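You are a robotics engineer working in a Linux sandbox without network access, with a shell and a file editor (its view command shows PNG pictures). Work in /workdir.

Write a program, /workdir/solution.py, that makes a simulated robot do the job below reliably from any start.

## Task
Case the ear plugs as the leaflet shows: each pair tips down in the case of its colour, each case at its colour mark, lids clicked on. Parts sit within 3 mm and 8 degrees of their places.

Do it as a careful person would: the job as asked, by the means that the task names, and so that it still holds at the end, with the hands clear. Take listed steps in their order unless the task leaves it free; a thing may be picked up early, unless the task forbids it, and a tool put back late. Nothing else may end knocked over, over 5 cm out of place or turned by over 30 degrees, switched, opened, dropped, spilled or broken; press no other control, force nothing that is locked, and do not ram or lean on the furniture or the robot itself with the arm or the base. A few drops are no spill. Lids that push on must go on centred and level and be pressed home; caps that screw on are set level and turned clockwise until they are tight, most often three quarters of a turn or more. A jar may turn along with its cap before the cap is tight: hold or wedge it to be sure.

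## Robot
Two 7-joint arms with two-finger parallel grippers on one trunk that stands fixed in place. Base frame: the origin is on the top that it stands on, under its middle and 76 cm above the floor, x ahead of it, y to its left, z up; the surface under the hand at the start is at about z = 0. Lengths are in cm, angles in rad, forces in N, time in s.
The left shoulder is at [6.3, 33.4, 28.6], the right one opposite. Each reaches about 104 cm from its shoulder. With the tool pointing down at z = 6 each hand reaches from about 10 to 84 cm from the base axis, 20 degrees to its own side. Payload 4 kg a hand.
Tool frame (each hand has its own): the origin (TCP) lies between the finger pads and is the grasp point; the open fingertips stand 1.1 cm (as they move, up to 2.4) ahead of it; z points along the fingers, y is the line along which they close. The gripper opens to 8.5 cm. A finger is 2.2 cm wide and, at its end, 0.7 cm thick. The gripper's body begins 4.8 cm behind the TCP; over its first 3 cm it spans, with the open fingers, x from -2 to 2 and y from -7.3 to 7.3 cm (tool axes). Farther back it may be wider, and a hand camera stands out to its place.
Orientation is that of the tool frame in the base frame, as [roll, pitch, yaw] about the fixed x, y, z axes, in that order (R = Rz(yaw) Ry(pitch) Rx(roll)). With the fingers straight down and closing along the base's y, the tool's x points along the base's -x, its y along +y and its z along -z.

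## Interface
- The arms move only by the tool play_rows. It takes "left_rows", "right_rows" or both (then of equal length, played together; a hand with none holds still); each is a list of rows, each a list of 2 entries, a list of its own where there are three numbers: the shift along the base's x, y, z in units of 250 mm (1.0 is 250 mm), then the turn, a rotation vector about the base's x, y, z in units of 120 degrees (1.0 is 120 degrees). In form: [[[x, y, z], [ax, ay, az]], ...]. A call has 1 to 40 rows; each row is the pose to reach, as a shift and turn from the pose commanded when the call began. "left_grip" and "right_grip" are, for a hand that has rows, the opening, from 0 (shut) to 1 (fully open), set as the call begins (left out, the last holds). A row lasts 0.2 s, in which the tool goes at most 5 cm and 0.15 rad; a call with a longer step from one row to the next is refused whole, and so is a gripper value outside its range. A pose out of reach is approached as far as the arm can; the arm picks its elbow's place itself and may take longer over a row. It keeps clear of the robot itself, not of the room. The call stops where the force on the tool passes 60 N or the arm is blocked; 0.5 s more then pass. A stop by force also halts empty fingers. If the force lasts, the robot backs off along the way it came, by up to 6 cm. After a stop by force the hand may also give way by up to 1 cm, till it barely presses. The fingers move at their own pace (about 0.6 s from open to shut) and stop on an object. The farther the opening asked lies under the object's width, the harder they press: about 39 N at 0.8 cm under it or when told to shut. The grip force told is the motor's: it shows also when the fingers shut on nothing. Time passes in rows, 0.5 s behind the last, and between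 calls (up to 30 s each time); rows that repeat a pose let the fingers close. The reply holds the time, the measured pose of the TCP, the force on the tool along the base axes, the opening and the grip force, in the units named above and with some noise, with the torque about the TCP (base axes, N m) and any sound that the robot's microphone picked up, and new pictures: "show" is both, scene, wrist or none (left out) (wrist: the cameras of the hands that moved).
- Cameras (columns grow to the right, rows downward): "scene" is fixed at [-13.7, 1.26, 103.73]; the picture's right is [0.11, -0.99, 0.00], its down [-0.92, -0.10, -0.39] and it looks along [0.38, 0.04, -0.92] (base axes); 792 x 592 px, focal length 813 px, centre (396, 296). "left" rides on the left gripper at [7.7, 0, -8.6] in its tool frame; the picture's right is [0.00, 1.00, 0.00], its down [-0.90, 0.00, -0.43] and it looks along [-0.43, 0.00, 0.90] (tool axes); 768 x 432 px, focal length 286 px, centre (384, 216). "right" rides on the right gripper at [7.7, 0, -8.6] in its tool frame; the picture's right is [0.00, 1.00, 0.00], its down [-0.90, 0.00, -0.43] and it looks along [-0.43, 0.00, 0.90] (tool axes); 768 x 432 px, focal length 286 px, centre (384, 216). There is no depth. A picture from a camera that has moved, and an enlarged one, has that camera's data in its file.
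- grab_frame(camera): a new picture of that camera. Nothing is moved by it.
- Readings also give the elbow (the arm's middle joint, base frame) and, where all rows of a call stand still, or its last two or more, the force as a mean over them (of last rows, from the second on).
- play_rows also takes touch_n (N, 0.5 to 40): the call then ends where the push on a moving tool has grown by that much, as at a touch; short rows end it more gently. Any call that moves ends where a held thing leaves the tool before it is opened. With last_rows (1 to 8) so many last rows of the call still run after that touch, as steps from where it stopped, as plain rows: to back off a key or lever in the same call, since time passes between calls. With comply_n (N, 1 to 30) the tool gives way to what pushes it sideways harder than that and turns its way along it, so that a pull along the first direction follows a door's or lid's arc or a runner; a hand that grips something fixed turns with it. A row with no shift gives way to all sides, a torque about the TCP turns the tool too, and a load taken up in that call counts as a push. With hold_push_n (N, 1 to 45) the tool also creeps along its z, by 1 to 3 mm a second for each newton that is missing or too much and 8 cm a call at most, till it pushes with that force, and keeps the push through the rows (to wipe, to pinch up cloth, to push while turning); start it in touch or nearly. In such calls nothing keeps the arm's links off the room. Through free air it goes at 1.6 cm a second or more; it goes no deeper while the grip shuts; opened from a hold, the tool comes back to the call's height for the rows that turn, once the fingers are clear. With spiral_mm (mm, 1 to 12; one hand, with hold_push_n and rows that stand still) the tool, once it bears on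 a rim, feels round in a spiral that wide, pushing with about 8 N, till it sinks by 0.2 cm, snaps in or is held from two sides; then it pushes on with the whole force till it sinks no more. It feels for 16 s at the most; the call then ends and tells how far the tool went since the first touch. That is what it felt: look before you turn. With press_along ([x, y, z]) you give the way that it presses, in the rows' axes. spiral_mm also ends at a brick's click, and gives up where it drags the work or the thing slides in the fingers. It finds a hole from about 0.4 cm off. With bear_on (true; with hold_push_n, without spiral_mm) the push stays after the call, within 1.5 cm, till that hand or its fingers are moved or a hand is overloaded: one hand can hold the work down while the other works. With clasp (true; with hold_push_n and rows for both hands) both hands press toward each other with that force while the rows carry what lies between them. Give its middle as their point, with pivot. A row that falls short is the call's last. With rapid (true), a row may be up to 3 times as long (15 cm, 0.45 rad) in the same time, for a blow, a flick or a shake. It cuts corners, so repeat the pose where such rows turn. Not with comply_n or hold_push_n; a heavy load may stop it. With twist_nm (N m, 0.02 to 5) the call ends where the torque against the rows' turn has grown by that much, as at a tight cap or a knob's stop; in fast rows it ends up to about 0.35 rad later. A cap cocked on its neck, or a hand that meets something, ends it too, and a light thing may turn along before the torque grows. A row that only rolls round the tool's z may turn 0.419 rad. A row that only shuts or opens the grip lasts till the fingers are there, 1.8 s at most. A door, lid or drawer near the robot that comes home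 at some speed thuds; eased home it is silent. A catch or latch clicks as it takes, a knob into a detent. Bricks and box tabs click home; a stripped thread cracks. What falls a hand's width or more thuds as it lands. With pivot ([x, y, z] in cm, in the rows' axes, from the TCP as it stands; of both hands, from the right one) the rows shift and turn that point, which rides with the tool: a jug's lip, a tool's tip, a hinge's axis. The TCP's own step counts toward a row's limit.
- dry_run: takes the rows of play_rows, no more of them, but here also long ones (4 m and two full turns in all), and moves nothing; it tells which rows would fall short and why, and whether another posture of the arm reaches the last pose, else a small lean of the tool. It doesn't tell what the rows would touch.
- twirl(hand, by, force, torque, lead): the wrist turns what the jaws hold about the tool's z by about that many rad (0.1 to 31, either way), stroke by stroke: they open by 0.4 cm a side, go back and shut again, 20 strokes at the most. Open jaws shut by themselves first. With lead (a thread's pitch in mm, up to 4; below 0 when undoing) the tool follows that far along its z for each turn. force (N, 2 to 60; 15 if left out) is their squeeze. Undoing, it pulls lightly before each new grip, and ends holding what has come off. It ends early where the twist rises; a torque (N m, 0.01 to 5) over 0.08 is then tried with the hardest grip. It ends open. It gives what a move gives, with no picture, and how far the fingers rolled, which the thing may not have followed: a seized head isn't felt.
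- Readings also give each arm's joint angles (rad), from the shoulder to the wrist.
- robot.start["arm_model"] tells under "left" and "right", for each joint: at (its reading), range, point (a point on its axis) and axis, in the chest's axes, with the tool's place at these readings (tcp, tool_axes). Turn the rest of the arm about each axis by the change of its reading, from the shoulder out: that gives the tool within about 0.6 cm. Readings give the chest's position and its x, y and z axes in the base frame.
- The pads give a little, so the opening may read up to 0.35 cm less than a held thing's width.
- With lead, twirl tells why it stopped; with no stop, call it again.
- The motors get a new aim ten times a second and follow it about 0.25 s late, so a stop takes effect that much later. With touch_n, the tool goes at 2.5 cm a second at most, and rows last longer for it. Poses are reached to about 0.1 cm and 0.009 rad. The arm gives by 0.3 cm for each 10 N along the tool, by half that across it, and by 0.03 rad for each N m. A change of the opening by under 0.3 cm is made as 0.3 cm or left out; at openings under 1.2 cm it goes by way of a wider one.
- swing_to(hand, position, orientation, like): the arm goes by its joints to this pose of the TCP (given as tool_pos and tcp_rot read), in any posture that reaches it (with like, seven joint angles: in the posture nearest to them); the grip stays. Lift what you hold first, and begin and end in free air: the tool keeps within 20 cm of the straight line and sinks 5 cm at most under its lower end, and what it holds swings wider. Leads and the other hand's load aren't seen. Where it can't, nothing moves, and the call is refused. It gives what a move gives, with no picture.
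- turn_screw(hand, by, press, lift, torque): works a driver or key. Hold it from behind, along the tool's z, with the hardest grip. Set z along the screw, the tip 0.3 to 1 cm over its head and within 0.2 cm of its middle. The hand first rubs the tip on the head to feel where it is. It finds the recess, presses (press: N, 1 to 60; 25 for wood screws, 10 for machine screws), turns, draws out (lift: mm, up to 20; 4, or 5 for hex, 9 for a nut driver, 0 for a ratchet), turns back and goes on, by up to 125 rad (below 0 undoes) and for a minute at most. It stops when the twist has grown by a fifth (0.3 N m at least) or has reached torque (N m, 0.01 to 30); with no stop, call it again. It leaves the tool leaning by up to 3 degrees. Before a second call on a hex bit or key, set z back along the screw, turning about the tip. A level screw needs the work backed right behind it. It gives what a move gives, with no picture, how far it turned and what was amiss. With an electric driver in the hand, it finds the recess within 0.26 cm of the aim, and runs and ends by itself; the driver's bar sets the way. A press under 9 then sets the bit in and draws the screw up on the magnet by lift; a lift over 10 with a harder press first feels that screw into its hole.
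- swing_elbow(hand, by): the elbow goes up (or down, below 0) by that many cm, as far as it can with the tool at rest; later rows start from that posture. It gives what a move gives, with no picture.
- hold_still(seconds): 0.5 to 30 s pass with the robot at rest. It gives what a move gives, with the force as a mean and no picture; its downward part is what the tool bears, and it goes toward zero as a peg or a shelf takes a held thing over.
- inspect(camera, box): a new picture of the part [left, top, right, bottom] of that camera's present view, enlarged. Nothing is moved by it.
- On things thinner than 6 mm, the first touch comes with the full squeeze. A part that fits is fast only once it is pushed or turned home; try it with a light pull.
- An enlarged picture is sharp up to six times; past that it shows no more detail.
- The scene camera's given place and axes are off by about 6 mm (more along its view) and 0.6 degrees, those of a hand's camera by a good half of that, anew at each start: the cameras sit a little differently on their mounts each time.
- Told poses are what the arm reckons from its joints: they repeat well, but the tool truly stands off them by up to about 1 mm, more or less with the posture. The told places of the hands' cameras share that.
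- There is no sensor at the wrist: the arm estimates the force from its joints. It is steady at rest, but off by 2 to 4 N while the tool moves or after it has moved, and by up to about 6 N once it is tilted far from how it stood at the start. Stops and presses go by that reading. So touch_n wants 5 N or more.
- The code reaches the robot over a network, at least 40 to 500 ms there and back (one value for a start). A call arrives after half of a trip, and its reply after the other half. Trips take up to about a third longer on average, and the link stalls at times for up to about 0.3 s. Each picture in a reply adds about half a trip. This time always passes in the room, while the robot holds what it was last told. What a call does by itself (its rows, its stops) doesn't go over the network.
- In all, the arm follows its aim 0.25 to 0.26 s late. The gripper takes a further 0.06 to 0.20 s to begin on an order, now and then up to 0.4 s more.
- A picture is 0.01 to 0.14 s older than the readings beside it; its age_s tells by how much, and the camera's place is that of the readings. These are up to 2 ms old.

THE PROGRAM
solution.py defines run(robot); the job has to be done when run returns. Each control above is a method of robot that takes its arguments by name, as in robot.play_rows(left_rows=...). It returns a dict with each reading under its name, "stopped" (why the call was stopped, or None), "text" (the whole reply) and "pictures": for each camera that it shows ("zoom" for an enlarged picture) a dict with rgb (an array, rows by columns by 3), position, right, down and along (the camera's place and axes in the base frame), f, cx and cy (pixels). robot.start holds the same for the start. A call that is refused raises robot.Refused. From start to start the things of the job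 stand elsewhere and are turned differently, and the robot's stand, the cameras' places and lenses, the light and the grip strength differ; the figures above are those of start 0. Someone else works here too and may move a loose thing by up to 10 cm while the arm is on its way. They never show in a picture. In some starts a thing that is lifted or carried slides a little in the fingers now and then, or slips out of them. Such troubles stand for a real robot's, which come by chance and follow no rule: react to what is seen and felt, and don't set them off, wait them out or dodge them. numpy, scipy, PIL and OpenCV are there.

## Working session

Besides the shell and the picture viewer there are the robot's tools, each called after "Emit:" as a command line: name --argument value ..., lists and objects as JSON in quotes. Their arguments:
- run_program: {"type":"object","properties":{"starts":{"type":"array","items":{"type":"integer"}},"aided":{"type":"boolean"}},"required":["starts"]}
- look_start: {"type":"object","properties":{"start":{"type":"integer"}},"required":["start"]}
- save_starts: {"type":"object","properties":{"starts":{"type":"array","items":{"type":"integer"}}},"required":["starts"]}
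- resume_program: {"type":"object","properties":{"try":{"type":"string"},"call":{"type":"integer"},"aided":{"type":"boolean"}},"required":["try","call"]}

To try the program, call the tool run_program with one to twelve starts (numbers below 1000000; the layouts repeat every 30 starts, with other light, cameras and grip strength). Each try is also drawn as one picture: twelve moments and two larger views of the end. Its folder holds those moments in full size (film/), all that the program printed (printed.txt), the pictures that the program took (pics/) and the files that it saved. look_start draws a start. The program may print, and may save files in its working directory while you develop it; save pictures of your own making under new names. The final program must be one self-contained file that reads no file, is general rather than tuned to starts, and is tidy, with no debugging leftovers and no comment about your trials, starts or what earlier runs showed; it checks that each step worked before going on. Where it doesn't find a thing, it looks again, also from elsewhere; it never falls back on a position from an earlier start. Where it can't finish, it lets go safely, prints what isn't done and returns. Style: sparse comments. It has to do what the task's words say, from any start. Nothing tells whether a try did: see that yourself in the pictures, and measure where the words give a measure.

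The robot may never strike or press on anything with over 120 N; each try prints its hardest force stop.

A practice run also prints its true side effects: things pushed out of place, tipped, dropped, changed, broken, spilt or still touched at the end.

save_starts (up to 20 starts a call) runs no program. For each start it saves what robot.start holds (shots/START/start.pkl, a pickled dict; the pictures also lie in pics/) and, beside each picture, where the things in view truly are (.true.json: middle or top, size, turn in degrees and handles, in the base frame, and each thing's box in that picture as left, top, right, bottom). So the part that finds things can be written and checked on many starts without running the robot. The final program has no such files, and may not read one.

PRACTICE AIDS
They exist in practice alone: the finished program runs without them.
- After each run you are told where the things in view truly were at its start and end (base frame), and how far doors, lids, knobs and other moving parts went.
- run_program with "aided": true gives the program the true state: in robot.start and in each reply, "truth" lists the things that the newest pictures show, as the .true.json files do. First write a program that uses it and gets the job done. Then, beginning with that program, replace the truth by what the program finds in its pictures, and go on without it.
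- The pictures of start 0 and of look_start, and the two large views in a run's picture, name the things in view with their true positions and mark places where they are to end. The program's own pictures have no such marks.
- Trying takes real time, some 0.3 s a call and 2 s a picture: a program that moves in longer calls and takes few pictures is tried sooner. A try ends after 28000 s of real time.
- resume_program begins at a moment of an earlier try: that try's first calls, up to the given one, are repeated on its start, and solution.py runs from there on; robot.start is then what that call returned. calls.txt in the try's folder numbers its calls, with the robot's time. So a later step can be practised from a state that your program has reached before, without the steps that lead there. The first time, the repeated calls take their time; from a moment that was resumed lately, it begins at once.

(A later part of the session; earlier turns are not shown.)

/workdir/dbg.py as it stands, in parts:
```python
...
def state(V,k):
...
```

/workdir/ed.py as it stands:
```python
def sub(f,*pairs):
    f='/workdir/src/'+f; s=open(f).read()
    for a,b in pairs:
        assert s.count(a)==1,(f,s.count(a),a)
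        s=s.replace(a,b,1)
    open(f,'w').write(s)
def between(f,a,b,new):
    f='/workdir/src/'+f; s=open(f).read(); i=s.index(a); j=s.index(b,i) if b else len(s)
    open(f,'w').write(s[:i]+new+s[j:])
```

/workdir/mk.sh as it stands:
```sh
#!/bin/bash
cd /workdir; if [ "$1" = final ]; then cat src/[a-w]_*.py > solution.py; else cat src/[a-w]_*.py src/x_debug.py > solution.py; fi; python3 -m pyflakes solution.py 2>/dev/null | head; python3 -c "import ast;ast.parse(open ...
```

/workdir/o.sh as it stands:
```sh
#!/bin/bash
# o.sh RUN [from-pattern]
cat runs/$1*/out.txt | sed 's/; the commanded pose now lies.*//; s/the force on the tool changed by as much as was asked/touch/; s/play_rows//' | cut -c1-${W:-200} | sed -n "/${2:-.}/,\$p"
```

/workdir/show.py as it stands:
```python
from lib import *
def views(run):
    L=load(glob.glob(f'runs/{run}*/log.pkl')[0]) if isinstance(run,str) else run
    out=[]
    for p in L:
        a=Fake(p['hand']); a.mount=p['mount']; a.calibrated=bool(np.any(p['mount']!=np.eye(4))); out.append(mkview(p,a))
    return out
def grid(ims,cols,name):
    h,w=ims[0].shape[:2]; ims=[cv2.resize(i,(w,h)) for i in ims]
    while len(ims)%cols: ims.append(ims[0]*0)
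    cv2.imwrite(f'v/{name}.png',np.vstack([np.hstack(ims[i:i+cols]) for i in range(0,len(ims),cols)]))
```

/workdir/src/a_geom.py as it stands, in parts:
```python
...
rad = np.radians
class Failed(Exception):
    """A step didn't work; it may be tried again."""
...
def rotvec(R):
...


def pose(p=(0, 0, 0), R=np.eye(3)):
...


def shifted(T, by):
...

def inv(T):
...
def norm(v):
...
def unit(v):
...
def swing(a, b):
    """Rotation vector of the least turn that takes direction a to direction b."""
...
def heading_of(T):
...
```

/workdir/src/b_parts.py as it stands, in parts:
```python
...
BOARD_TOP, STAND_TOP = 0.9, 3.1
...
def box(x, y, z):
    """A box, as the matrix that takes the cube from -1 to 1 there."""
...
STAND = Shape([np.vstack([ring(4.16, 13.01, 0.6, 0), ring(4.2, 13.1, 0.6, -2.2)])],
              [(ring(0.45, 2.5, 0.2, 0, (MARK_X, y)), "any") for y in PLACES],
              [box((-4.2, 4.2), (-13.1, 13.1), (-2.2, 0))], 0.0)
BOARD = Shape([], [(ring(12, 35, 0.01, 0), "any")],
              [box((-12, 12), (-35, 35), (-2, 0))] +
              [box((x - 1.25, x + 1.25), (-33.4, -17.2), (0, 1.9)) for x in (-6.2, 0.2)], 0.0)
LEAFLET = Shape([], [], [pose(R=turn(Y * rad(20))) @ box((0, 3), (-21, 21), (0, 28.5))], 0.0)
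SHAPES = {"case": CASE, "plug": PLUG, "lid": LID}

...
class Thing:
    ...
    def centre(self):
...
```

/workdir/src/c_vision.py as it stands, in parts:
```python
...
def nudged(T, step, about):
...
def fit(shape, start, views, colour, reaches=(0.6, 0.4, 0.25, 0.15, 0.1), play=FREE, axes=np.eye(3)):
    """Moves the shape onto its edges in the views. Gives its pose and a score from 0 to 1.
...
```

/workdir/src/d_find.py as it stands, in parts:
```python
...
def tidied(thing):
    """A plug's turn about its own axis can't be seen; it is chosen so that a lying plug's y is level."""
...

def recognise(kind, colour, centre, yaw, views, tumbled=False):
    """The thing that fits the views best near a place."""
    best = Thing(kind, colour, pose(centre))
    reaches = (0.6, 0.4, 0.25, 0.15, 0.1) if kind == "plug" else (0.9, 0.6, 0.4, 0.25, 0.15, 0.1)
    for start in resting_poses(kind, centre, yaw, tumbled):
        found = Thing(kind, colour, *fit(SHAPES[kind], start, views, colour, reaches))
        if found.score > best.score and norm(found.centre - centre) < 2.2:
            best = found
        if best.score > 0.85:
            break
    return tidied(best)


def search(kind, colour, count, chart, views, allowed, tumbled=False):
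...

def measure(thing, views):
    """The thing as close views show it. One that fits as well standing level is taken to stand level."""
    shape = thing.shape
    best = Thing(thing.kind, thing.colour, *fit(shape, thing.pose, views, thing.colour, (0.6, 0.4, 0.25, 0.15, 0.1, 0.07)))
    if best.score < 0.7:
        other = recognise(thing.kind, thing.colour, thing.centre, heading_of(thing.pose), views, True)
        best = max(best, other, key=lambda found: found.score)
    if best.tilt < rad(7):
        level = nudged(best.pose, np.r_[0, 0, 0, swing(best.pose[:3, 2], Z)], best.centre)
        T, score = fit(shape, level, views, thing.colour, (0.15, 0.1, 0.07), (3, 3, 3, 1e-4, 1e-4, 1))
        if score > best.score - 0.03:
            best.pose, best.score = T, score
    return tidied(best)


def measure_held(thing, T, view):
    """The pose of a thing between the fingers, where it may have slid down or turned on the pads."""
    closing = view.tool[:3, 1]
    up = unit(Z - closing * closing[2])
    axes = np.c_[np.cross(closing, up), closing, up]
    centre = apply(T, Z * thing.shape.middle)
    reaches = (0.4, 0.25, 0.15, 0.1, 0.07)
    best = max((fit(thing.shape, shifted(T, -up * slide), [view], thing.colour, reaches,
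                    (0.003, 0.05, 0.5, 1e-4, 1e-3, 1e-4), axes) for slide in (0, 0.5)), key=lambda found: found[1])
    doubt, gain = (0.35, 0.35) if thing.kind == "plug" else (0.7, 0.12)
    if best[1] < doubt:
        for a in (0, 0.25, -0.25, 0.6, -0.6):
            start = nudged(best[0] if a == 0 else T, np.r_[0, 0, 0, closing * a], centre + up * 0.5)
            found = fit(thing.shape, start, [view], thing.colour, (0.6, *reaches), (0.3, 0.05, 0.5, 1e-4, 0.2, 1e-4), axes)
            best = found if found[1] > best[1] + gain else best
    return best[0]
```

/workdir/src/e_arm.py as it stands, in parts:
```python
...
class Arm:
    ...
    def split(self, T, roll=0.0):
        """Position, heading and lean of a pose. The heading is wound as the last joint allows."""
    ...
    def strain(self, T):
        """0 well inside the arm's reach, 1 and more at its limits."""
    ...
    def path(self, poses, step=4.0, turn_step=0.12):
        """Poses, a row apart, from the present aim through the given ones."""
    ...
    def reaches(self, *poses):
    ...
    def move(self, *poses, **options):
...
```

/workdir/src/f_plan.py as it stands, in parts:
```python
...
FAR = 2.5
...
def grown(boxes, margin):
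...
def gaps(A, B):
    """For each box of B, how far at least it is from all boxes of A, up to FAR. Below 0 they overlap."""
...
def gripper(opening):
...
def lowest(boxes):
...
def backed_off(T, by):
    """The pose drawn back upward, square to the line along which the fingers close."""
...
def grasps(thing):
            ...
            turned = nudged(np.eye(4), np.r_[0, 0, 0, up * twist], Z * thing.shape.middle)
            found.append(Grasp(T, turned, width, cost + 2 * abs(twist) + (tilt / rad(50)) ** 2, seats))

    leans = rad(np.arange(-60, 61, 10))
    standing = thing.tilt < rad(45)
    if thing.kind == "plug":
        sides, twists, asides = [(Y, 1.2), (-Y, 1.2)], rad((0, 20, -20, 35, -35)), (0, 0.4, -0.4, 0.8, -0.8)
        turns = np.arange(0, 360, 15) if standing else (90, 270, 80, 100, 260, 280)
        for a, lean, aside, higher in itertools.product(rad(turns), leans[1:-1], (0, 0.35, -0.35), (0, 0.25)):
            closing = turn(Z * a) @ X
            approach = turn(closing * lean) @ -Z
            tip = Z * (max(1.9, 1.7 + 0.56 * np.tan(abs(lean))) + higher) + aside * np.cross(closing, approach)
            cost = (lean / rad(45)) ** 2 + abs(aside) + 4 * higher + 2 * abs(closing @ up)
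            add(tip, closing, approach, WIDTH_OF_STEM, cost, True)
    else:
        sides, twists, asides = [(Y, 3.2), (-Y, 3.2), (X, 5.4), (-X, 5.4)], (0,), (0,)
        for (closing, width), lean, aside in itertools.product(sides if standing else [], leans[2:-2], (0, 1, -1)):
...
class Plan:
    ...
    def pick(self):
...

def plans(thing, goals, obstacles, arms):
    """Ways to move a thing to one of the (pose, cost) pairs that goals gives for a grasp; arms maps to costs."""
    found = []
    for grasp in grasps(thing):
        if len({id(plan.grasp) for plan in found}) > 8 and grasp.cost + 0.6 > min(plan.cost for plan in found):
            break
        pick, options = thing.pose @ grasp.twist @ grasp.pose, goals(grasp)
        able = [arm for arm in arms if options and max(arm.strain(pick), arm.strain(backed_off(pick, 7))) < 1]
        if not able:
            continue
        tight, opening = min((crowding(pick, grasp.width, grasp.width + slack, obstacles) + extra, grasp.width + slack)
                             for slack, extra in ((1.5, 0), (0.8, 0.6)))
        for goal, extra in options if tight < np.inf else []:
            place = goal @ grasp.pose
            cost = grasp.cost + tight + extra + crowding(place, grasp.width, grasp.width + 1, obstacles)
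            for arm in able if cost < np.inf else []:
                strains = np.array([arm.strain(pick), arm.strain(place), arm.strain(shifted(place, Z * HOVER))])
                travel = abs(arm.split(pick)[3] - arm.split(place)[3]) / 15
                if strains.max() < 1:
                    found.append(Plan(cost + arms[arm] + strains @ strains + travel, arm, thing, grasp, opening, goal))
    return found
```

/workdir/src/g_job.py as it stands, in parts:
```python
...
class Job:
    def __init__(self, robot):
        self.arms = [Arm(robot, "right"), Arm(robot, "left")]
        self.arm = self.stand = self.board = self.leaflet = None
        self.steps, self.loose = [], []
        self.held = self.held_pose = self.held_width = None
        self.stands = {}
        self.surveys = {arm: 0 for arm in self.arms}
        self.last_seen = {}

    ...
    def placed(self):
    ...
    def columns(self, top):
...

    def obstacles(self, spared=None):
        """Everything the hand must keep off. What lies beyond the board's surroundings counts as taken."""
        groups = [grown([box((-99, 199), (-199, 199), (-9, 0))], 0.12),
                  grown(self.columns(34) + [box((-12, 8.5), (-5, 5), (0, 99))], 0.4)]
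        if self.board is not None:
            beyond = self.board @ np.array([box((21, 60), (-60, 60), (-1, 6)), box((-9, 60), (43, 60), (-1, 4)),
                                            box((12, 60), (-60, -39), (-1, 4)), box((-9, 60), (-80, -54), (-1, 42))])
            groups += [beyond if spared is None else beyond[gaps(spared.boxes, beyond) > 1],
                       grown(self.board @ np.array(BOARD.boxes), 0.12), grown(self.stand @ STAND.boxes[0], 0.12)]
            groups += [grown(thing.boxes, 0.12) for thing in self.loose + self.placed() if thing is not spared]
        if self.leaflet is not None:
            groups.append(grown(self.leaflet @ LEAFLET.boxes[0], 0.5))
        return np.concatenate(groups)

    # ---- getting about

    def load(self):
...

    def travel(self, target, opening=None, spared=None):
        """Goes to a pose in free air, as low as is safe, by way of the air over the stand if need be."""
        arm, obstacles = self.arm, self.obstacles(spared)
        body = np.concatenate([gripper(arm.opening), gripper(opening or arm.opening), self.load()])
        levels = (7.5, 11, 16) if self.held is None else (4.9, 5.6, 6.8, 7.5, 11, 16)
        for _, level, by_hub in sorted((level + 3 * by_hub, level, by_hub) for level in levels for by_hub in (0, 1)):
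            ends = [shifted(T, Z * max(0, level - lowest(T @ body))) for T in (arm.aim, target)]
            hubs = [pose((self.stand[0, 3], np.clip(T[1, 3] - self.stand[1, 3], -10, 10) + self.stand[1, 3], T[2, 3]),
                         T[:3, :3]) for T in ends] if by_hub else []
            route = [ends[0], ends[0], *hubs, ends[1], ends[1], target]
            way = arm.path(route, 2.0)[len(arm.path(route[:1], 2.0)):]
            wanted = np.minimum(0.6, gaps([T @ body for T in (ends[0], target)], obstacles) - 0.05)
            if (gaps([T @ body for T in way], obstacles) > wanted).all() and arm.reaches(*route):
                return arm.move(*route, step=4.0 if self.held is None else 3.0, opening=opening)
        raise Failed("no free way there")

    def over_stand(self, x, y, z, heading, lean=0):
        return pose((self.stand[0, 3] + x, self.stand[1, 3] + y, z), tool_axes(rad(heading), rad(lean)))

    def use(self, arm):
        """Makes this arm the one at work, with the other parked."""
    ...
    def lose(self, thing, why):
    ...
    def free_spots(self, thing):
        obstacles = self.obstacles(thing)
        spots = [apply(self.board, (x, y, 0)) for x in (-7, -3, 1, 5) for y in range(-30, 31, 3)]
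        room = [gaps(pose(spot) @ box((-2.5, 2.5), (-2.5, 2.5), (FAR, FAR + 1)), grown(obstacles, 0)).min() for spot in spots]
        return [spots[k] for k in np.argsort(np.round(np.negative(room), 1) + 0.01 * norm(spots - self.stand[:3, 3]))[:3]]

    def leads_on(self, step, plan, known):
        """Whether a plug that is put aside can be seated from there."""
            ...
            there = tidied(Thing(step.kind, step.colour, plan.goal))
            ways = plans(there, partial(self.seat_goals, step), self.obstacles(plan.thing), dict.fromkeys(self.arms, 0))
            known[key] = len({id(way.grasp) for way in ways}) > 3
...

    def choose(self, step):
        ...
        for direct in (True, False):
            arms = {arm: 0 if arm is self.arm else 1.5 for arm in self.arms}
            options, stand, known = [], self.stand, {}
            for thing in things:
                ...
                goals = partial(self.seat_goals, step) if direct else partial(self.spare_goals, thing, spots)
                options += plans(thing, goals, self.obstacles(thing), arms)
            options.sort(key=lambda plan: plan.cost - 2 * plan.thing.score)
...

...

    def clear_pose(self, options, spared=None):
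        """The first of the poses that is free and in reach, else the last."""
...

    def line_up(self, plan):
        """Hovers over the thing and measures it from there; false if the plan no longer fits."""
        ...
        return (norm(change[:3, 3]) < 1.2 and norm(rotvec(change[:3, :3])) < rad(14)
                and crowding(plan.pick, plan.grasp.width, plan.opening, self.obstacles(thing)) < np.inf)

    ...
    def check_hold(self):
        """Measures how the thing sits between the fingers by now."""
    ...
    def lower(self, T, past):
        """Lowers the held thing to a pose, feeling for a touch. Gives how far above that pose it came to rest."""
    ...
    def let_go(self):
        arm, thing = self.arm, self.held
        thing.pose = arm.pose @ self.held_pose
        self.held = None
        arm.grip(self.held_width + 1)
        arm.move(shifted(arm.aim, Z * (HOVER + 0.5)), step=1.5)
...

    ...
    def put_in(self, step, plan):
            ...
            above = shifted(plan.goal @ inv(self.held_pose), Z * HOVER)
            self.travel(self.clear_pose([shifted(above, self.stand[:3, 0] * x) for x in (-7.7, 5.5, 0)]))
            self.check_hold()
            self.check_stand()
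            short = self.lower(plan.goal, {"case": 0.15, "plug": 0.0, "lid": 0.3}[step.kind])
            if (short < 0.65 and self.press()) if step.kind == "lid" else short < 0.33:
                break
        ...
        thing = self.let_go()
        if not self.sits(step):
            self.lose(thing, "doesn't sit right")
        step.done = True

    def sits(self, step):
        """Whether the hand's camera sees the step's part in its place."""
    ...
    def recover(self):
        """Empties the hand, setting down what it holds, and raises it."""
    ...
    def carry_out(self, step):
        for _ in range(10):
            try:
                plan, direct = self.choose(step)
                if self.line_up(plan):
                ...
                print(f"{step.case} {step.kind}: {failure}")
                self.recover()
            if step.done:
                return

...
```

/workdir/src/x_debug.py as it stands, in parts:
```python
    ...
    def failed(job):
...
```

```bash
cd /workdir; python3 sm.py 018
```

```text
## 018_start12 [261 284s] cpu 24
 59 red case: stand [ 0.01 -0.23] 0.79
 248 teal plug: plan left direct cost 4.7 open 2.0 at [ 14.1 -11.8 0.5] head -179>-270 lean 32>50
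 249 teal plug: FAIL no free way there w 1.6
 252 teal plug: plan left direct cost 4.7 open 2.0 at [ 14.1 -11.8 0.5] head -179>-270 lean 32>50
 253 teal plug: FAIL no free way there w 1.6
 256 teal plug: plan left direct cost 4.7 open 2.0 at [ 14.1 -11.8 0.5] head -179>-270 lean 32>50
 257 teal plug: FAIL no free way there w 1.6
 260 teal plug: plan left direct cost 4.7 open 2.0 at [ 14.1 -11.8 0.5] head -179>-270 lean 32>50
 261 teal plug: FAIL no free way there w 1.6
 261 teal plug: ABORT
## 018_start15 [153 183s] cpu 13
 50 red case: seen red case [18.25 26.25 1.68] tilt 179 sc 0.50 | err [-2.55 5.55 -0.42] ttilt 0 dyaw -6.6
 50 red case: FAIL the red case isn't where it was w 4.71
 143 white case: FAIL no free way there w 4.2
 148 white case: FAIL no free way there w 4.2
 153 white case: FAIL no free way there w 4.16
 153 white case: ABORT
## 018_start17 [550 783s] cpu 110
 69 red case: plan left direct cost 4.4 open 4.7 at [16.2 35.3 2.1] head -141>-270 lean 39>40
 300 purple plug: FAIL the purple plug can't be got at w 1.61
 321 purple plug: FAIL the purple plug can't be got at w 8.5
 343 purple plug: plan left ASIDE cost 2.6 open 2.7 at [ 14. -30.1 0.5] head -163>-180 lean 20>20
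 369 purple plug: plan right direct cost 6.5 open 2.0 at [24.6 25.9 1.5] head -185>-225 lean 29>50
 375 purple plug: replan
 378 purple plug: plan right ASIDE cost 1.4 open 2.7 at [24.6 26.1 1.3] head -183>-90 lean 0>0
 384 purple plug: replan
 386 purple plug: plan right direct cost 5.2 open 2.0 at [24.5 26. 1.4] head -187>-225 lean 27>50
 392 purple plug: replan
 395 purple plug: plan right ASIDE cost 1.2 open 2.7 at [24.5 26.1 1.4] head -183>-90 lean 0>0
 401 purple plug: replan
 403 purple plug: plan right direct cost 5.8 open 1.4 at [24.5 26. 1.4] head -187>-225 lean 27>50
 409 purple plug: replan
 412 purple plug: plan right ASIDE cost 1.1 open 2.7 at [24.5 26.1 1.4] head -183>-90 lean 0>0
 418 purple plug: replan
 420 purple plug: plan right direct cost 5.7 open 1.4 at [24.5 26. 1.4] head -187>-225 lean 27>50
 426 purple plug: replan
## 018_start7 [595 848s] cpu 106
 306 purple plug: plan left ASIDE cost 6.4 open 2.7 at [ 19. -37.7 0.4] head -148>-180 lean 10>10
 312 purple plug: replan
 312 purple plug: FAIL the purple plug can't be got at w 2.67
 329 purple plug: FAIL the purple plug can't be got at w 8.53
 351 purple plug: plan left ASIDE cost 4.9 open 2.7 at [ 19. -37.7 0.5] head -147>-180 lean 10>10
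 357 purple plug: seen purple plug [ 18.88 -37.74 0.34] tilt 75 sc 0.82 | err [-0.02 -0.14 -0.26] ttilt 79 dyaw 0.0
 357 purple plug: replan
 357 purple plug: FAIL the purple plug can't be got at w 2.73
 379 purple plug: plan left ASIDE cost 5.0 open 2.7 at [ 19. -37.7 0.5] head -146>-180 lean 10>10
 385 purple plug: seen purple plug [ 19.23 -37.55 0.82] tilt 78 sc 0.80 | err [0.33 0.05 0.22] ttilt 79 dyaw 0.0
 385 purple plug: replan
 387 purple plug: plan left ASIDE cost 3.9 open 2.7 at [ 19.2 -37.6 0.8] head -161>-180 lean 20>20
 399 purple plug: held purple plug [29.55 15.85 4.41] tilt 78 sc 0.32 | err [-0.05 -0.05 -0.89] ttilt 82 dyaw 0.0 moved [ 0. -0.02 -0.65] w 0.99
 412 purple plug: plan right direct cost 5.6 open 2.0 at [29.5 15.8 1.4] head -180>-225 lean 28>50
 418 purple plug: replan
 420 purple plug: plan right direct cost 5.1 open 2.0 at [29.7 15.1 1.4] head -175>-225 lean 36>50
 582 white lid: held clear lid [ 22.88 -14.36 8.33] tilt 0 sc 0.76 | err [ 0.08 0.04 -0.47] ttilt 1 dyaw -0.0 moved [ 0.03 0. -0.45] w 3.19
```

```bash
cd /workdir && W=260 ./o.sh 018_start12 "^.24[5-9]" | head -8;  W=260 ./o.sh 018_start15 "== white case" | head -8; ./o.sh 018_start17 "^.343" | head -14; ./o.sh 018_start7 "^.387" | head -16
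```

```text
[246 278s]   sits True [ 0.04 -0.08] teal plug [25.53  9.17  4.4 ] tilt 0 sc 0.93 | err [ 0.03 -0.03  0.  ] ttilt 0 dyaw 0.0
[246 278s] == teal plug
[248 278s]   plan left direct cost 4.7 open 2.0 at [ 14.1 -11.8   0.5] head -179>-270 lean 32>50
[249 278s]   FAIL no free way there w 1.6
[252 280s]   plan left direct cost 4.7 open 2.0 at [ 14.1 -11.8   0.5] head -179>-270 lean 32>50
[253 280s]   FAIL no free way there w 1.6
[256 282s]   plan left direct cost 4.7 open 2.0 at [ 14.1 -11.8   0.5] head -179>-270 lean 32>50
[257 282s]   FAIL no free way there w 1.6
[139 178s] == white case
[140 178s]     . dry_run [None] ['right hand would fall short: row 2, 4 (row 2: the arm would meet the other arm; short by 0.6 cm and 0.017 rad; no clear posture reaches the last pose from here; it does with the tool turned by [0.122, 0.227, -0.017] rad about 
[142 178s]   plan right direct cost 1.2 open 4.7 at [13.9 16.2  1.7] head -114>-90 lean 14>0
[143 178s]   FAIL no free way there w 4.2
[145 181s]     . dry_run [None] ['right hand would fall short: row 2, 4 (row 2: the arm would meet the other arm; short by 0.6 cm and 0.017 rad; no clear posture reaches the last pose from here; it does with the tool turned by [0.122, 0.227, -0.017] rad about 
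[147 181s]   plan right direct cost 1.2 open 4.7 at [13.9 16.2  1.7] head -114>-90 lean 14>0
[148 181s]   FAIL no free way there w 4.2
[150 183s]     . dry_run [None] ['right hand would fall short: row 2, 4 (row 2: the arm would meet the other arm; short by 0.6 cm and 0.017 rad; no clear posture reaches the last pose from here; it does with the tool turned by [0.122, 0.227, -0.017] rad about 
[343 468s]   plan left ASIDE cost 2.6 open 2.7 at [ 14.  -30.1   0.5] head -163>-180 lean 20>20
[349 483s]   seen purple plug [ 14.16 -30.06   0.67] tilt 78 sc 0.85 | err [0.16 0.14 0.07] ttilt 79 dyaw 0.0
[356 496s]   held purple plug [24.49 25.92  5.13] tilt 77 sc 0.63 | err [0.19 0.02 0.03] ttilt 78 dyaw 0.0 moved [-0.    0.    0.07] w 1.05
[359 501s]   lower short -0.04 off [0.06 0.  ] stand [24.29  5.06]
[369 529s]   plan right direct cost 6.5 open 2.0 at [24.6 25.9  1.5] head -185>-225 lean 29>50
[375 537s]   seen purple plug [24.55 26.1   1.31] tilt 85 sc 0.88 | err [ 0.15  0.1  -0.19] ttilt 79 dyaw 0.0
[375 537s]   replan
[376 537s]     . dry_run [None] ['right hand would fall short: row 5, 6, 7 (row 5: joint 7 at its end (1 is at the shoulder); short by 0.1 cm and 0.925 rad; another posture of the arm reaches the last
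[378 537s]   plan right ASIDE cost 1.4 open 2.7 at [24.6 26.1  1.3] head -183>-90 lean 0>0
[384 547s]   seen purple plug [24.48 26.04  1.41] tilt 76 sc 0.84 | err [ 0.08  0.04 -0.09] ttilt 79 dyaw 0.0
[384 547s]   replan
[386 547s]   plan right direct cost 5.2 open 2.0 at [24.5 26.   1.4] head -187>-225 lean 27>50
[392 554s]   seen purple plug [24.55 26.08  1.39] tilt 85 sc 0.87 | err [ 0.15  0.08 -0.11] ttilt 79 dyaw 0.0
[392 554s]   replan
[387 541s]   plan left ASIDE cost 3.9 open 2.7 at [ 19.2 -37.6   0.8] head -161>-180 lean 20>20
[392 550s]   seen purple plug [ 18.94 -37.69   0.47] tilt 77 sc 0.85 | err [ 0.04 -0.09 -0.13] ttilt 79 dyaw 0.0
[399 562s]   held purple plug [29.55 15.85  4.41] tilt 78 sc 0.32 | err [-0.05 -0.05 -0.89] ttilt 82 dyaw 0.0 moved [ 0.   -0.02 -0.65] w 0.99
[402 568s]   lower short -0.16 off [-0.05  0.04] stand [29.33 -5.05]
[412 595s]   plan right direct cost 5.6 open 2.0 at [29.5 15.8  1.4] head -180>-225 lean 28>50
[418 603s]   seen purple plug [29.72 15.08  1.42] tilt 86 sc 0.90 | err [ 0.12 -0.02 -0.08] ttilt 79 dyaw 0.0
[418 603s]   replan
[420 603s]   plan right direct cost 5.1 open 2.0 at [29.7 15.1  1.4] head -175>-225 lean 36>50
[426 608s]   seen purple plug [29.77 15.1   1.36] tilt 84 sc 0.90 | err [ 0.17  0.   -0.14] ttilt 79 dyaw 0.0
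[434 621s]   held purple plug [22.83 -9.33  8.84] tilt 0 sc 0.73 | err [-0.07  0.07 -0.06] ttilt 3 dyaw 0.0 moved [-0.01 -0.01  0.12] w 0.52
[435 621s]   stand [-0.08  0.02] 0.93
[438 627s]   lower short 0.03 off [ 0.05 -0.01] stand [29.36 -5.05]
[441 629s]   sits True [ 0.01 -0.12] purple plug [30.57 -9.29  4.4 ] tilt 0 sc 0.89 | err [0.07 0.01 0.  ] ttilt 0 dyaw 0.0
[441 629s] == white plug
[443 629s]   plan right direct cost 2.0 open 2.0 at [ 21.3 -26.1   2.3] head -150>-90 lean 19>20
[449 653s]   seen white plug [ 21.36 -26.1    2.32] tilt 2 sc 0.90 | err [ 0.06 -0.1  -0.08] ttilt 0 dyaw 0.0
```

```bash
cd /workdir && cat > t6.py <<'E'
from dbg import *
for run,nm in (('018_start15','white case'),('018_start12','teal plug')):
    V=views(run); j=state(V,len(V)-1); p=V[-1].p
    st=[s for s in j.steps if not s.done][0]; st.done=True; st=[s for s in j.steps if not s.done][0]
    arm=[a for a in j.arms if a.name==p['hand']][0]; j.arm=arm; arm.aim=arm.pose=shifted(p['tool'],Z*3); arm.opening=p['opening']; arm.reaches=lambda *a:True; arm.roll=0
    th=[t for t in j.loose if t.name==nm][0]
    P=sorted(plans(th,partial(j.seat_goals,st),j.obstacles(th),{arm:0}),key=lambda p:p.cost)
    for plan in P[:3]:
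        high, aside = backed_off(plan.pick, 7), unit(np.cross(plan.pick[:3, 1], Z))
        target=j.clear_pose([shifted(high, aside * d) for d in (3.5, -3.5, 0)], th); print(np.degrees(arm.split(target)[3:]).round(),target[:3,3].round(1),high[:3,3].round(1))
        obstacles=j.obstacles(th); body=np.concatenate([gripper(arm.opening), gripper(plan.opening)])
        for level in (7.5,16):
          for by_hub in (0,1):
            ends = [shifted(T, Z * max(0, level - lowest(T @ body))) for T in (arm.aim, target)]
            hubs = [pose((j.stand[0, 3], np.clip(T[1, 3] - j.stand[1, 3], -10, 10) + j.stand[1, 3], T[2, 3]),T[:3, :3]) for T in ends] if by_hub else []
            route = [ends[0], ends[0], *hubs, ends[1], ends[1], target]
            way = arm.path(route, 2.0)[len(arm.path(route[:1], 2.0)):]
            wanted = np.minimum(0.6, gaps([T @ body for T in (ends[0], target)], obstacles) - 0.05)
            g=gaps([T @ body for T in way], obstacles); bad=np.nonzero(g<=wanted)[0]; print(level,by_hub,bad,g[bad].round(2),wanted[bad].round(2))
E
python3 t6.py
```

```text
[-116.  -10.  -10.    0.] [10.5 14.1 10.7] [12.  17.3 10.7]
7.5 0 [9] [0.19] [0.6]
7.5 1 [] [] []
16 0 [9] [0.19] [0.6]
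16 1 [] [] []
[-114.   -1.  -14.    0.] [10.4 13.7 10.5] [11.9 16.9 10.5]
7.5 0 [9] [-2.34] [0.6]
7.5 1 [9] [-0.26] [0.6]
16 0 [9] [-2.34] [0.6]
16 1 [9] [-0.26] [0.6]
[-113.    8.  -18.    0.] [13.2 19.7 10.6] [11.7 16.6 10.6]
7.5 0 [9] [-1.64] [0.6]
7.5 1 [9] [-2.62] [0.6]
16 0 [9] [-1.64] [0.6]
16 1 [9] [-2.62] [0.6]
[-179.    1.  -32.    0.] [  8.8 -11.9   9.8] [ 12.3 -11.8   9.8]
7.5 0 [9] [-6.74] [0.6]
7.5 1 [9] [-4.67] [0.6]
16 0 [9] [-6.74] [0.6]
16 1 [9] [-4.67] [0.6]
[-179.    1.  -32.    0.] [  8.8 -11.9   9.8] [ 12.3 -11.8   9.8]
7.5 0 [9] [-6.74] [0.6]
7.5 1 [9] [-4.67] [0.6]
16 0 [9] [-6.74] [0.6]
16 1 [9] [-4.67] [0.6]
[-179.    1.  -32.    0.] [  8.5 -11.9   9.8] [ 12.  -11.8   9.8]
7.5 0 [9] [-6.74] [0.6]
7.5 1 [9] [-4.67] [0.6]
16 0 [9] [-6.74] [0.6]
16 1 [9] [-4.67] [0.6]
```

```bash
cd /workdir && python3 - <<'E'
from ed import *
between('g_job.py',"    def travel(","    def over_stand(",'''    def travel(self, target, opening=None, spared=None):
        """Goes to a pose in free air by the shortest of some ways, if need be through the air over the stand."""
        arm, obstacles = self.arm, self.obstacles(spared)
        body = np.concatenate([gripper(arm.opening), gripper(opening or arm.opening), self.load()])
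        x, y = self.stand[:2, 3]
        routes = []
        for level in (7.5, 11, 16) if self.held is None else (4.9, 5.6, 6.8, 7.5, 11, 16):
            ends = [shifted(T, Z * max(0, level - lowest(T @ body))) for T in (arm.aim, target)]
            stops = [[T] + [pose((x, np.clip(T[1, 3], y - d, y + d), T[2, 3]), T[:3, :3]) for d in (10, 99)] for T in ends]
            for a, b in itertools.product(*stops):
                route = [ends[0], a, b, ends[1], target]
                routes.append((3 * level + norm(np.diff([T[:3, 3] for T in route], axis=0)).sum(), route))
        for _, route in sorted(routes, key=lambda option: option[0]):
            way = arm.path(route, 2.0)[len(arm.path(route[:1], 2.0)):]
            wanted = np.minimum(0.6, gaps([T @ body for T in (route[0], target)], obstacles) - 0.05)
            if (gaps([T @ body for T in way], obstacles) > wanted).all() and arm.reaches(*route):
                return arm.move(*route, step=4.0 if self.held is None else 3.0, opening=opening)
        raise Failed("there is no free way")

''')
between('g_job.py',"    def obstacles(","    # ---- getting about",'''    def obstacles(self, spared=None, margin=0.12):
        """Everything the hand must keep off. What lies beyond the board's surroundings counts as taken."""
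        boxes = [box((-99, 199), (-199, 199), (-9, 0)), *grown(self.columns(34) + [MAST], 0.3)]
        if self.board is not None:
            beyond = self.board @ BEYOND
            boxes += [*(beyond if spared is None else beyond[gaps(spared.boxes, beyond) > 1]),
                      *self.board @ np.array(BOARD.boxes), self.stand @ STAND.boxes[0]]
            boxes += [B for thing in self.loose + self.placed() if thing is not spared for B in thing.boxes]
        if self.leaflet is not None:
            boxes += [*grown(self.leaflet @ LEAFLET.boxes[0], 0.4)]
        return grown(boxes, margin)

''')
sub('b_parts.py',("SHAPES = {","""MAST = box((-12, 8.5), (-5, 5), (0, 99))
BEYOND = np.array([box((21, 60), (-60, 60), (-1, 6)), box((-9, 60), (43, 60), (-1, 4)),
                   box((12, 60), (-60, -39), (-1, 4)), box((-9, 60), (-80, -54), (-1, 42))])
SHAPES = {"""))
between('g_job.py',"    def clear_pose(","    def line_up(",'''    def clear_pose(self, centre, offsets, spared=None):
        """The pose shifted by the offset that leaves most room and is in reach, else the pose itself."""
        body = np.concatenate([gripper(self.arm.opening), self.load()])
        obstacles = self.obstacles(spared)
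        options = [(min(1.5, gaps(T @ body, obstacles).min()), T) for T in map(partial(shifted, centre), offsets)]
        return next((T for room, T in sorted(options, key=lambda option: -option[0]) if room > 0.5
                     and self.arm.strain(T) < 0.9 and self.arm.reaches(shifted(self.arm.aim, Z * 5), T)), centre)

''')
sub('g_job.py',
("""        high, aside = backed_off(plan.pick, 7), unit(np.cross(plan.pick[:3, 1], Z))
        self.travel(self.clear_pose([shifted(high, aside * d) for d in (3.5, -3.5, 0)], thing), plan.opening, thing)
""","""        aside = 3.5 * unit(np.cross(plan.pick[:3, 1], Z))
        self.travel(self.clear_pose(backed_off(plan.pick, 7), (aside, -aside), thing), plan.opening, thing)
"""),
("self.clear_pose([shifted(above, self.stand[:3, 0] * x) for x in (-7.7, 5.5, 0)])","self.clear_pose(above, (-7.7 * X, 5.5 * X))"),
("plan.opening, self.obstacles(thing)) < np.inf","plan.opening, self.obstacles(thing, 0.03)) < np.inf"),
("""        self.check_hold()
        self.lower(goal, 0.2)
        self.loose.append(self.let_go())
""","""        self.lower(goal, 0.8)
        thing = self.let_go()
        thing.pose = goal
        self.loose.append(thing)
"""),
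("""        thing.pose = arm.pose @ self.held_pose
        self.held = None
""","""        self.held = None
"""),
("""        if not self.sits(step):
            self.lose(thing, "doesn't sit right")
""","""        if not self.sits(step):
            thing.pose = plan.goal
            self.lose(thing, "doesn't sit right")
"""),
("""            arms = {arm: 0 if arm is self.arm else 1.5 for arm in self.arms}
""",""),
("goals, self.obstacles(thing), arms)","goals, self.obstacles(thing), self.arms, self.reluctance)"),
("self.obstacles(plan.thing), dict.fromkeys(self.arms, 0))","self.obstacles(plan.thing), self.arms, lambda *_: 0)"),
("    def leads_on(",'''    def reluctance(self, arm, pick):
        """The cost of changing arms, and of trying again much the same as has failed."""
        changes = [inv(pick) @ plan.pick for plan in self.failures if plan.arm is arm]
        return 1.5 * (arm is not self.arm) + sum(norm(T[:3, 3]) < 3 and norm(rotvec(T[:3, :3])) < 0.5 for T in changes)

    def leads_on('''),
("self.steps, self.loose = [], []","self.steps, self.loose, self.failures = [], [], []"),
("""        for _ in range(10):
            try:
""","""        self.failures = []
        for _ in range(12):
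            plan = None
            try:
"""),
("""                self.recover()
            if step.done""","""                self.failures += [] if plan is None else [plan]
                self.recover()
            if step.done"""),
("gaps(pose(spot) @ box((-2.5, 2.5), (-2.5, 2.5), (FAR, FAR + 1)), grown(obstacles, 0))","gaps(pose(spot) @ box((-2.5, 2.5), (-2.5, 2.5), (FAR, FAR + 1)), obstacles)"))
sub('f_plan.py',("def plans(thing, goals, obstacles, arms):","def plans(thing, goals, obstacles, arms, reluctance):"),
("gives for a grasp; arms maps to costs.","gives for a grasp."),
("Plan(cost + arms[arm] + strains @ strains + travel, arm, thing, grasp, opening, goal))","Plan(cost + reluctance(arm, pick) + strains @ strains + travel,\n                                      arm, thing, grasp, opening, goal))"),
("""        for a, lean, aside, higher in itertools.product(rad(turns), leans[1:-1], (0, 0.35, -0.35), (0, 0.25)):""",
"""        shifts = (0, 0.35, -0.35) if standing else (0, 0.25, -0.25, 0.5, -0.5, 0.75, -0.75)
        for a, lean, aside, higher in itertools.product(rad(turns), leans[1:-1], shifts, (0, 0.25)):"""))
sub('d_find.py',("def recognise(",'''def settled(thing, views):
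    """Refits a thing as resting in the usual way, and keeps that if it fits about as well."""
    lying = thing.kind == "plug" and rad(65) < thing.tilt < rad(100)
    if lying:
        axis, height = thing.pose[:3, 2], min((0, BOARD_TOP, STAND_TOP), key=lambda z: abs(z + 0.6 - thing.centre[2]))
        step = np.r_[0, 0, height + 0.6 - thing.centre[2], unit(np.cross(Z, axis)) * (rad(80) - thing.tilt)]
        play = (3, 3, 1e-3, 5e-3, 5e-3, 1)
    elif thing.tilt < rad(7):
        step, play = np.r_[0, 0, 0, swing(thing.pose[:3, 2], Z)], (3, 3, 3, 1e-4, 1e-4, 1)
    else:
        return tidied(thing)
    T, score = fit(thing.shape, nudged(thing.pose, step, thing.centre), views, thing.colour, (0.3, 0.15, 0.1, 0.07), play)
    if score > thing.score - (0.08 if lying else 0.03):
        thing.pose, thing.score = T, max(score, thing.score)
    return tidied(thing)


def recognise('''),
("""            break
    return tidied(best)
""","""            break
    return settled(best, views)
"""))
between('d_find.py',"def measure(thing","def measure_held(",'''def measure(thing, views):
    """The thing as close views show it."""
    T, score = fit(thing.shape, thing.pose, views, thing.colour, (0.6, 0.4, 0.25, 0.15, 0.1, 0.07))
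    best = settled(Thing(thing.kind, thing.colour, T, score), views)
    if best.score < 0.7:
        other = recognise(thing.kind, thing.colour, thing.centre, heading_of(thing.pose), views, True)
        best = max(best, other, key=lambda found: found.score)
    return best


''')
sub('d_find.py',("""    best = max((fit(thing.shape, shifted(T, -up * slide), [view], thing.colour, reaches,
                    (0.003, 0.05, 0.5, 1e-4, 1e-3, 1e-4), axes) for slide in (0, 0.5)), key=lambda found: found[1])
""","""    best, slid = (fit(thing.shape, shifted(T, -up * slide), [view], thing.colour, reaches,
                      (0.003, 0.05, 0.5, 1e-4, 1e-3, 1e-4), axes) for slide in (0, 0.5))
    best = slid if slid[1] > max(0.4, best[1] + 0.05) else best
"""))
E
cat > t6.py <<'E'
from dbg import *
for run in sys.argv[1:]:
    V=views(run)
    for k,v in enumerate(V):
        p=v.p
        if p['name']=='line_up' and V[k-1].p['name']=='line_up' and p['call']-V[k-1].p['call']==2 and p['thing'][0]=='plug':
            th=Thing(*p['thing'])
            if th.tilt<1: continue
            m=measure(th,[V[k-1],v]); t,e,dt,_=cmp(m,p['truth']); print(run,p['call'],m.centre.round(2),e.round(2),round(dt,1),round(m.score,2),np.degrees(heading_of(m.pose)).round())
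E
python3 t6.py 018_start7 018_start17
```

```text
018_start7 312 [ 19.06 -37.63   0.6 ] [ 0.16 -0.03 -0.  ] 1.0 0.83 179.0
018_start7 357 [ 19.06 -37.63   0.6 ] [ 0.16 -0.03 -0.  ] 1.0 0.83 179.0
018_start7 385 [ 19.07 -37.64   0.6 ] [ 0.17 -0.04 -0.  ] 1.0 0.82 179.0
018_start7 392 [ 19.05 -37.65   0.6 ] [ 0.15 -0.05 -0.  ] 1.0 0.85 179.0
018_start7 418 [29.74 15.09  1.5 ] [ 0.14 -0.01 -0.  ] 1.0 0.9 -176.0
018_start7 426 [29.76 15.1   1.5 ] [ 0.16 -0.   -0.  ] 1.0 0.9 -176.0
018_start17 349 [ 14.09 -30.08   0.6 ] [0.09 0.12 0.  ] 0.9 0.85 -163.0
018_start17 375 [24.57 26.06  1.5 ] [ 0.17  0.06 -0.  ] 1.0 0.88 178.0
018_start17 384 [24.52 26.04  1.5 ] [ 0.12  0.04 -0.  ] 1.0 0.84 178.0
018_start17 392 [24.56 26.07  1.5 ] [ 0.16  0.07 -0.  ] 1.0 0.87 178.0
018_start17 401 [24.53 26.04  1.5 ] [ 0.13  0.04 -0.  ] 1.0 0.86 178.0
018_start17 409 [24.56 26.05  1.5 ] [ 0.16  0.05 -0.  ] 1.0 0.86 178.0
018_start17 418 [24.54 26.03  1.5 ] [ 0.14  0.03 -0.  ] 1.0 0.86 178.0
018_start17 426 [24.55 26.05  1.5 ] [ 0.15  0.05 -0.  ] 1.0 0.88 178.0
```

```bash
cd /workdir
rm -rf runs/01[5-8]*/pics; ./mk.sh
```

```text
1404 solution.py
```

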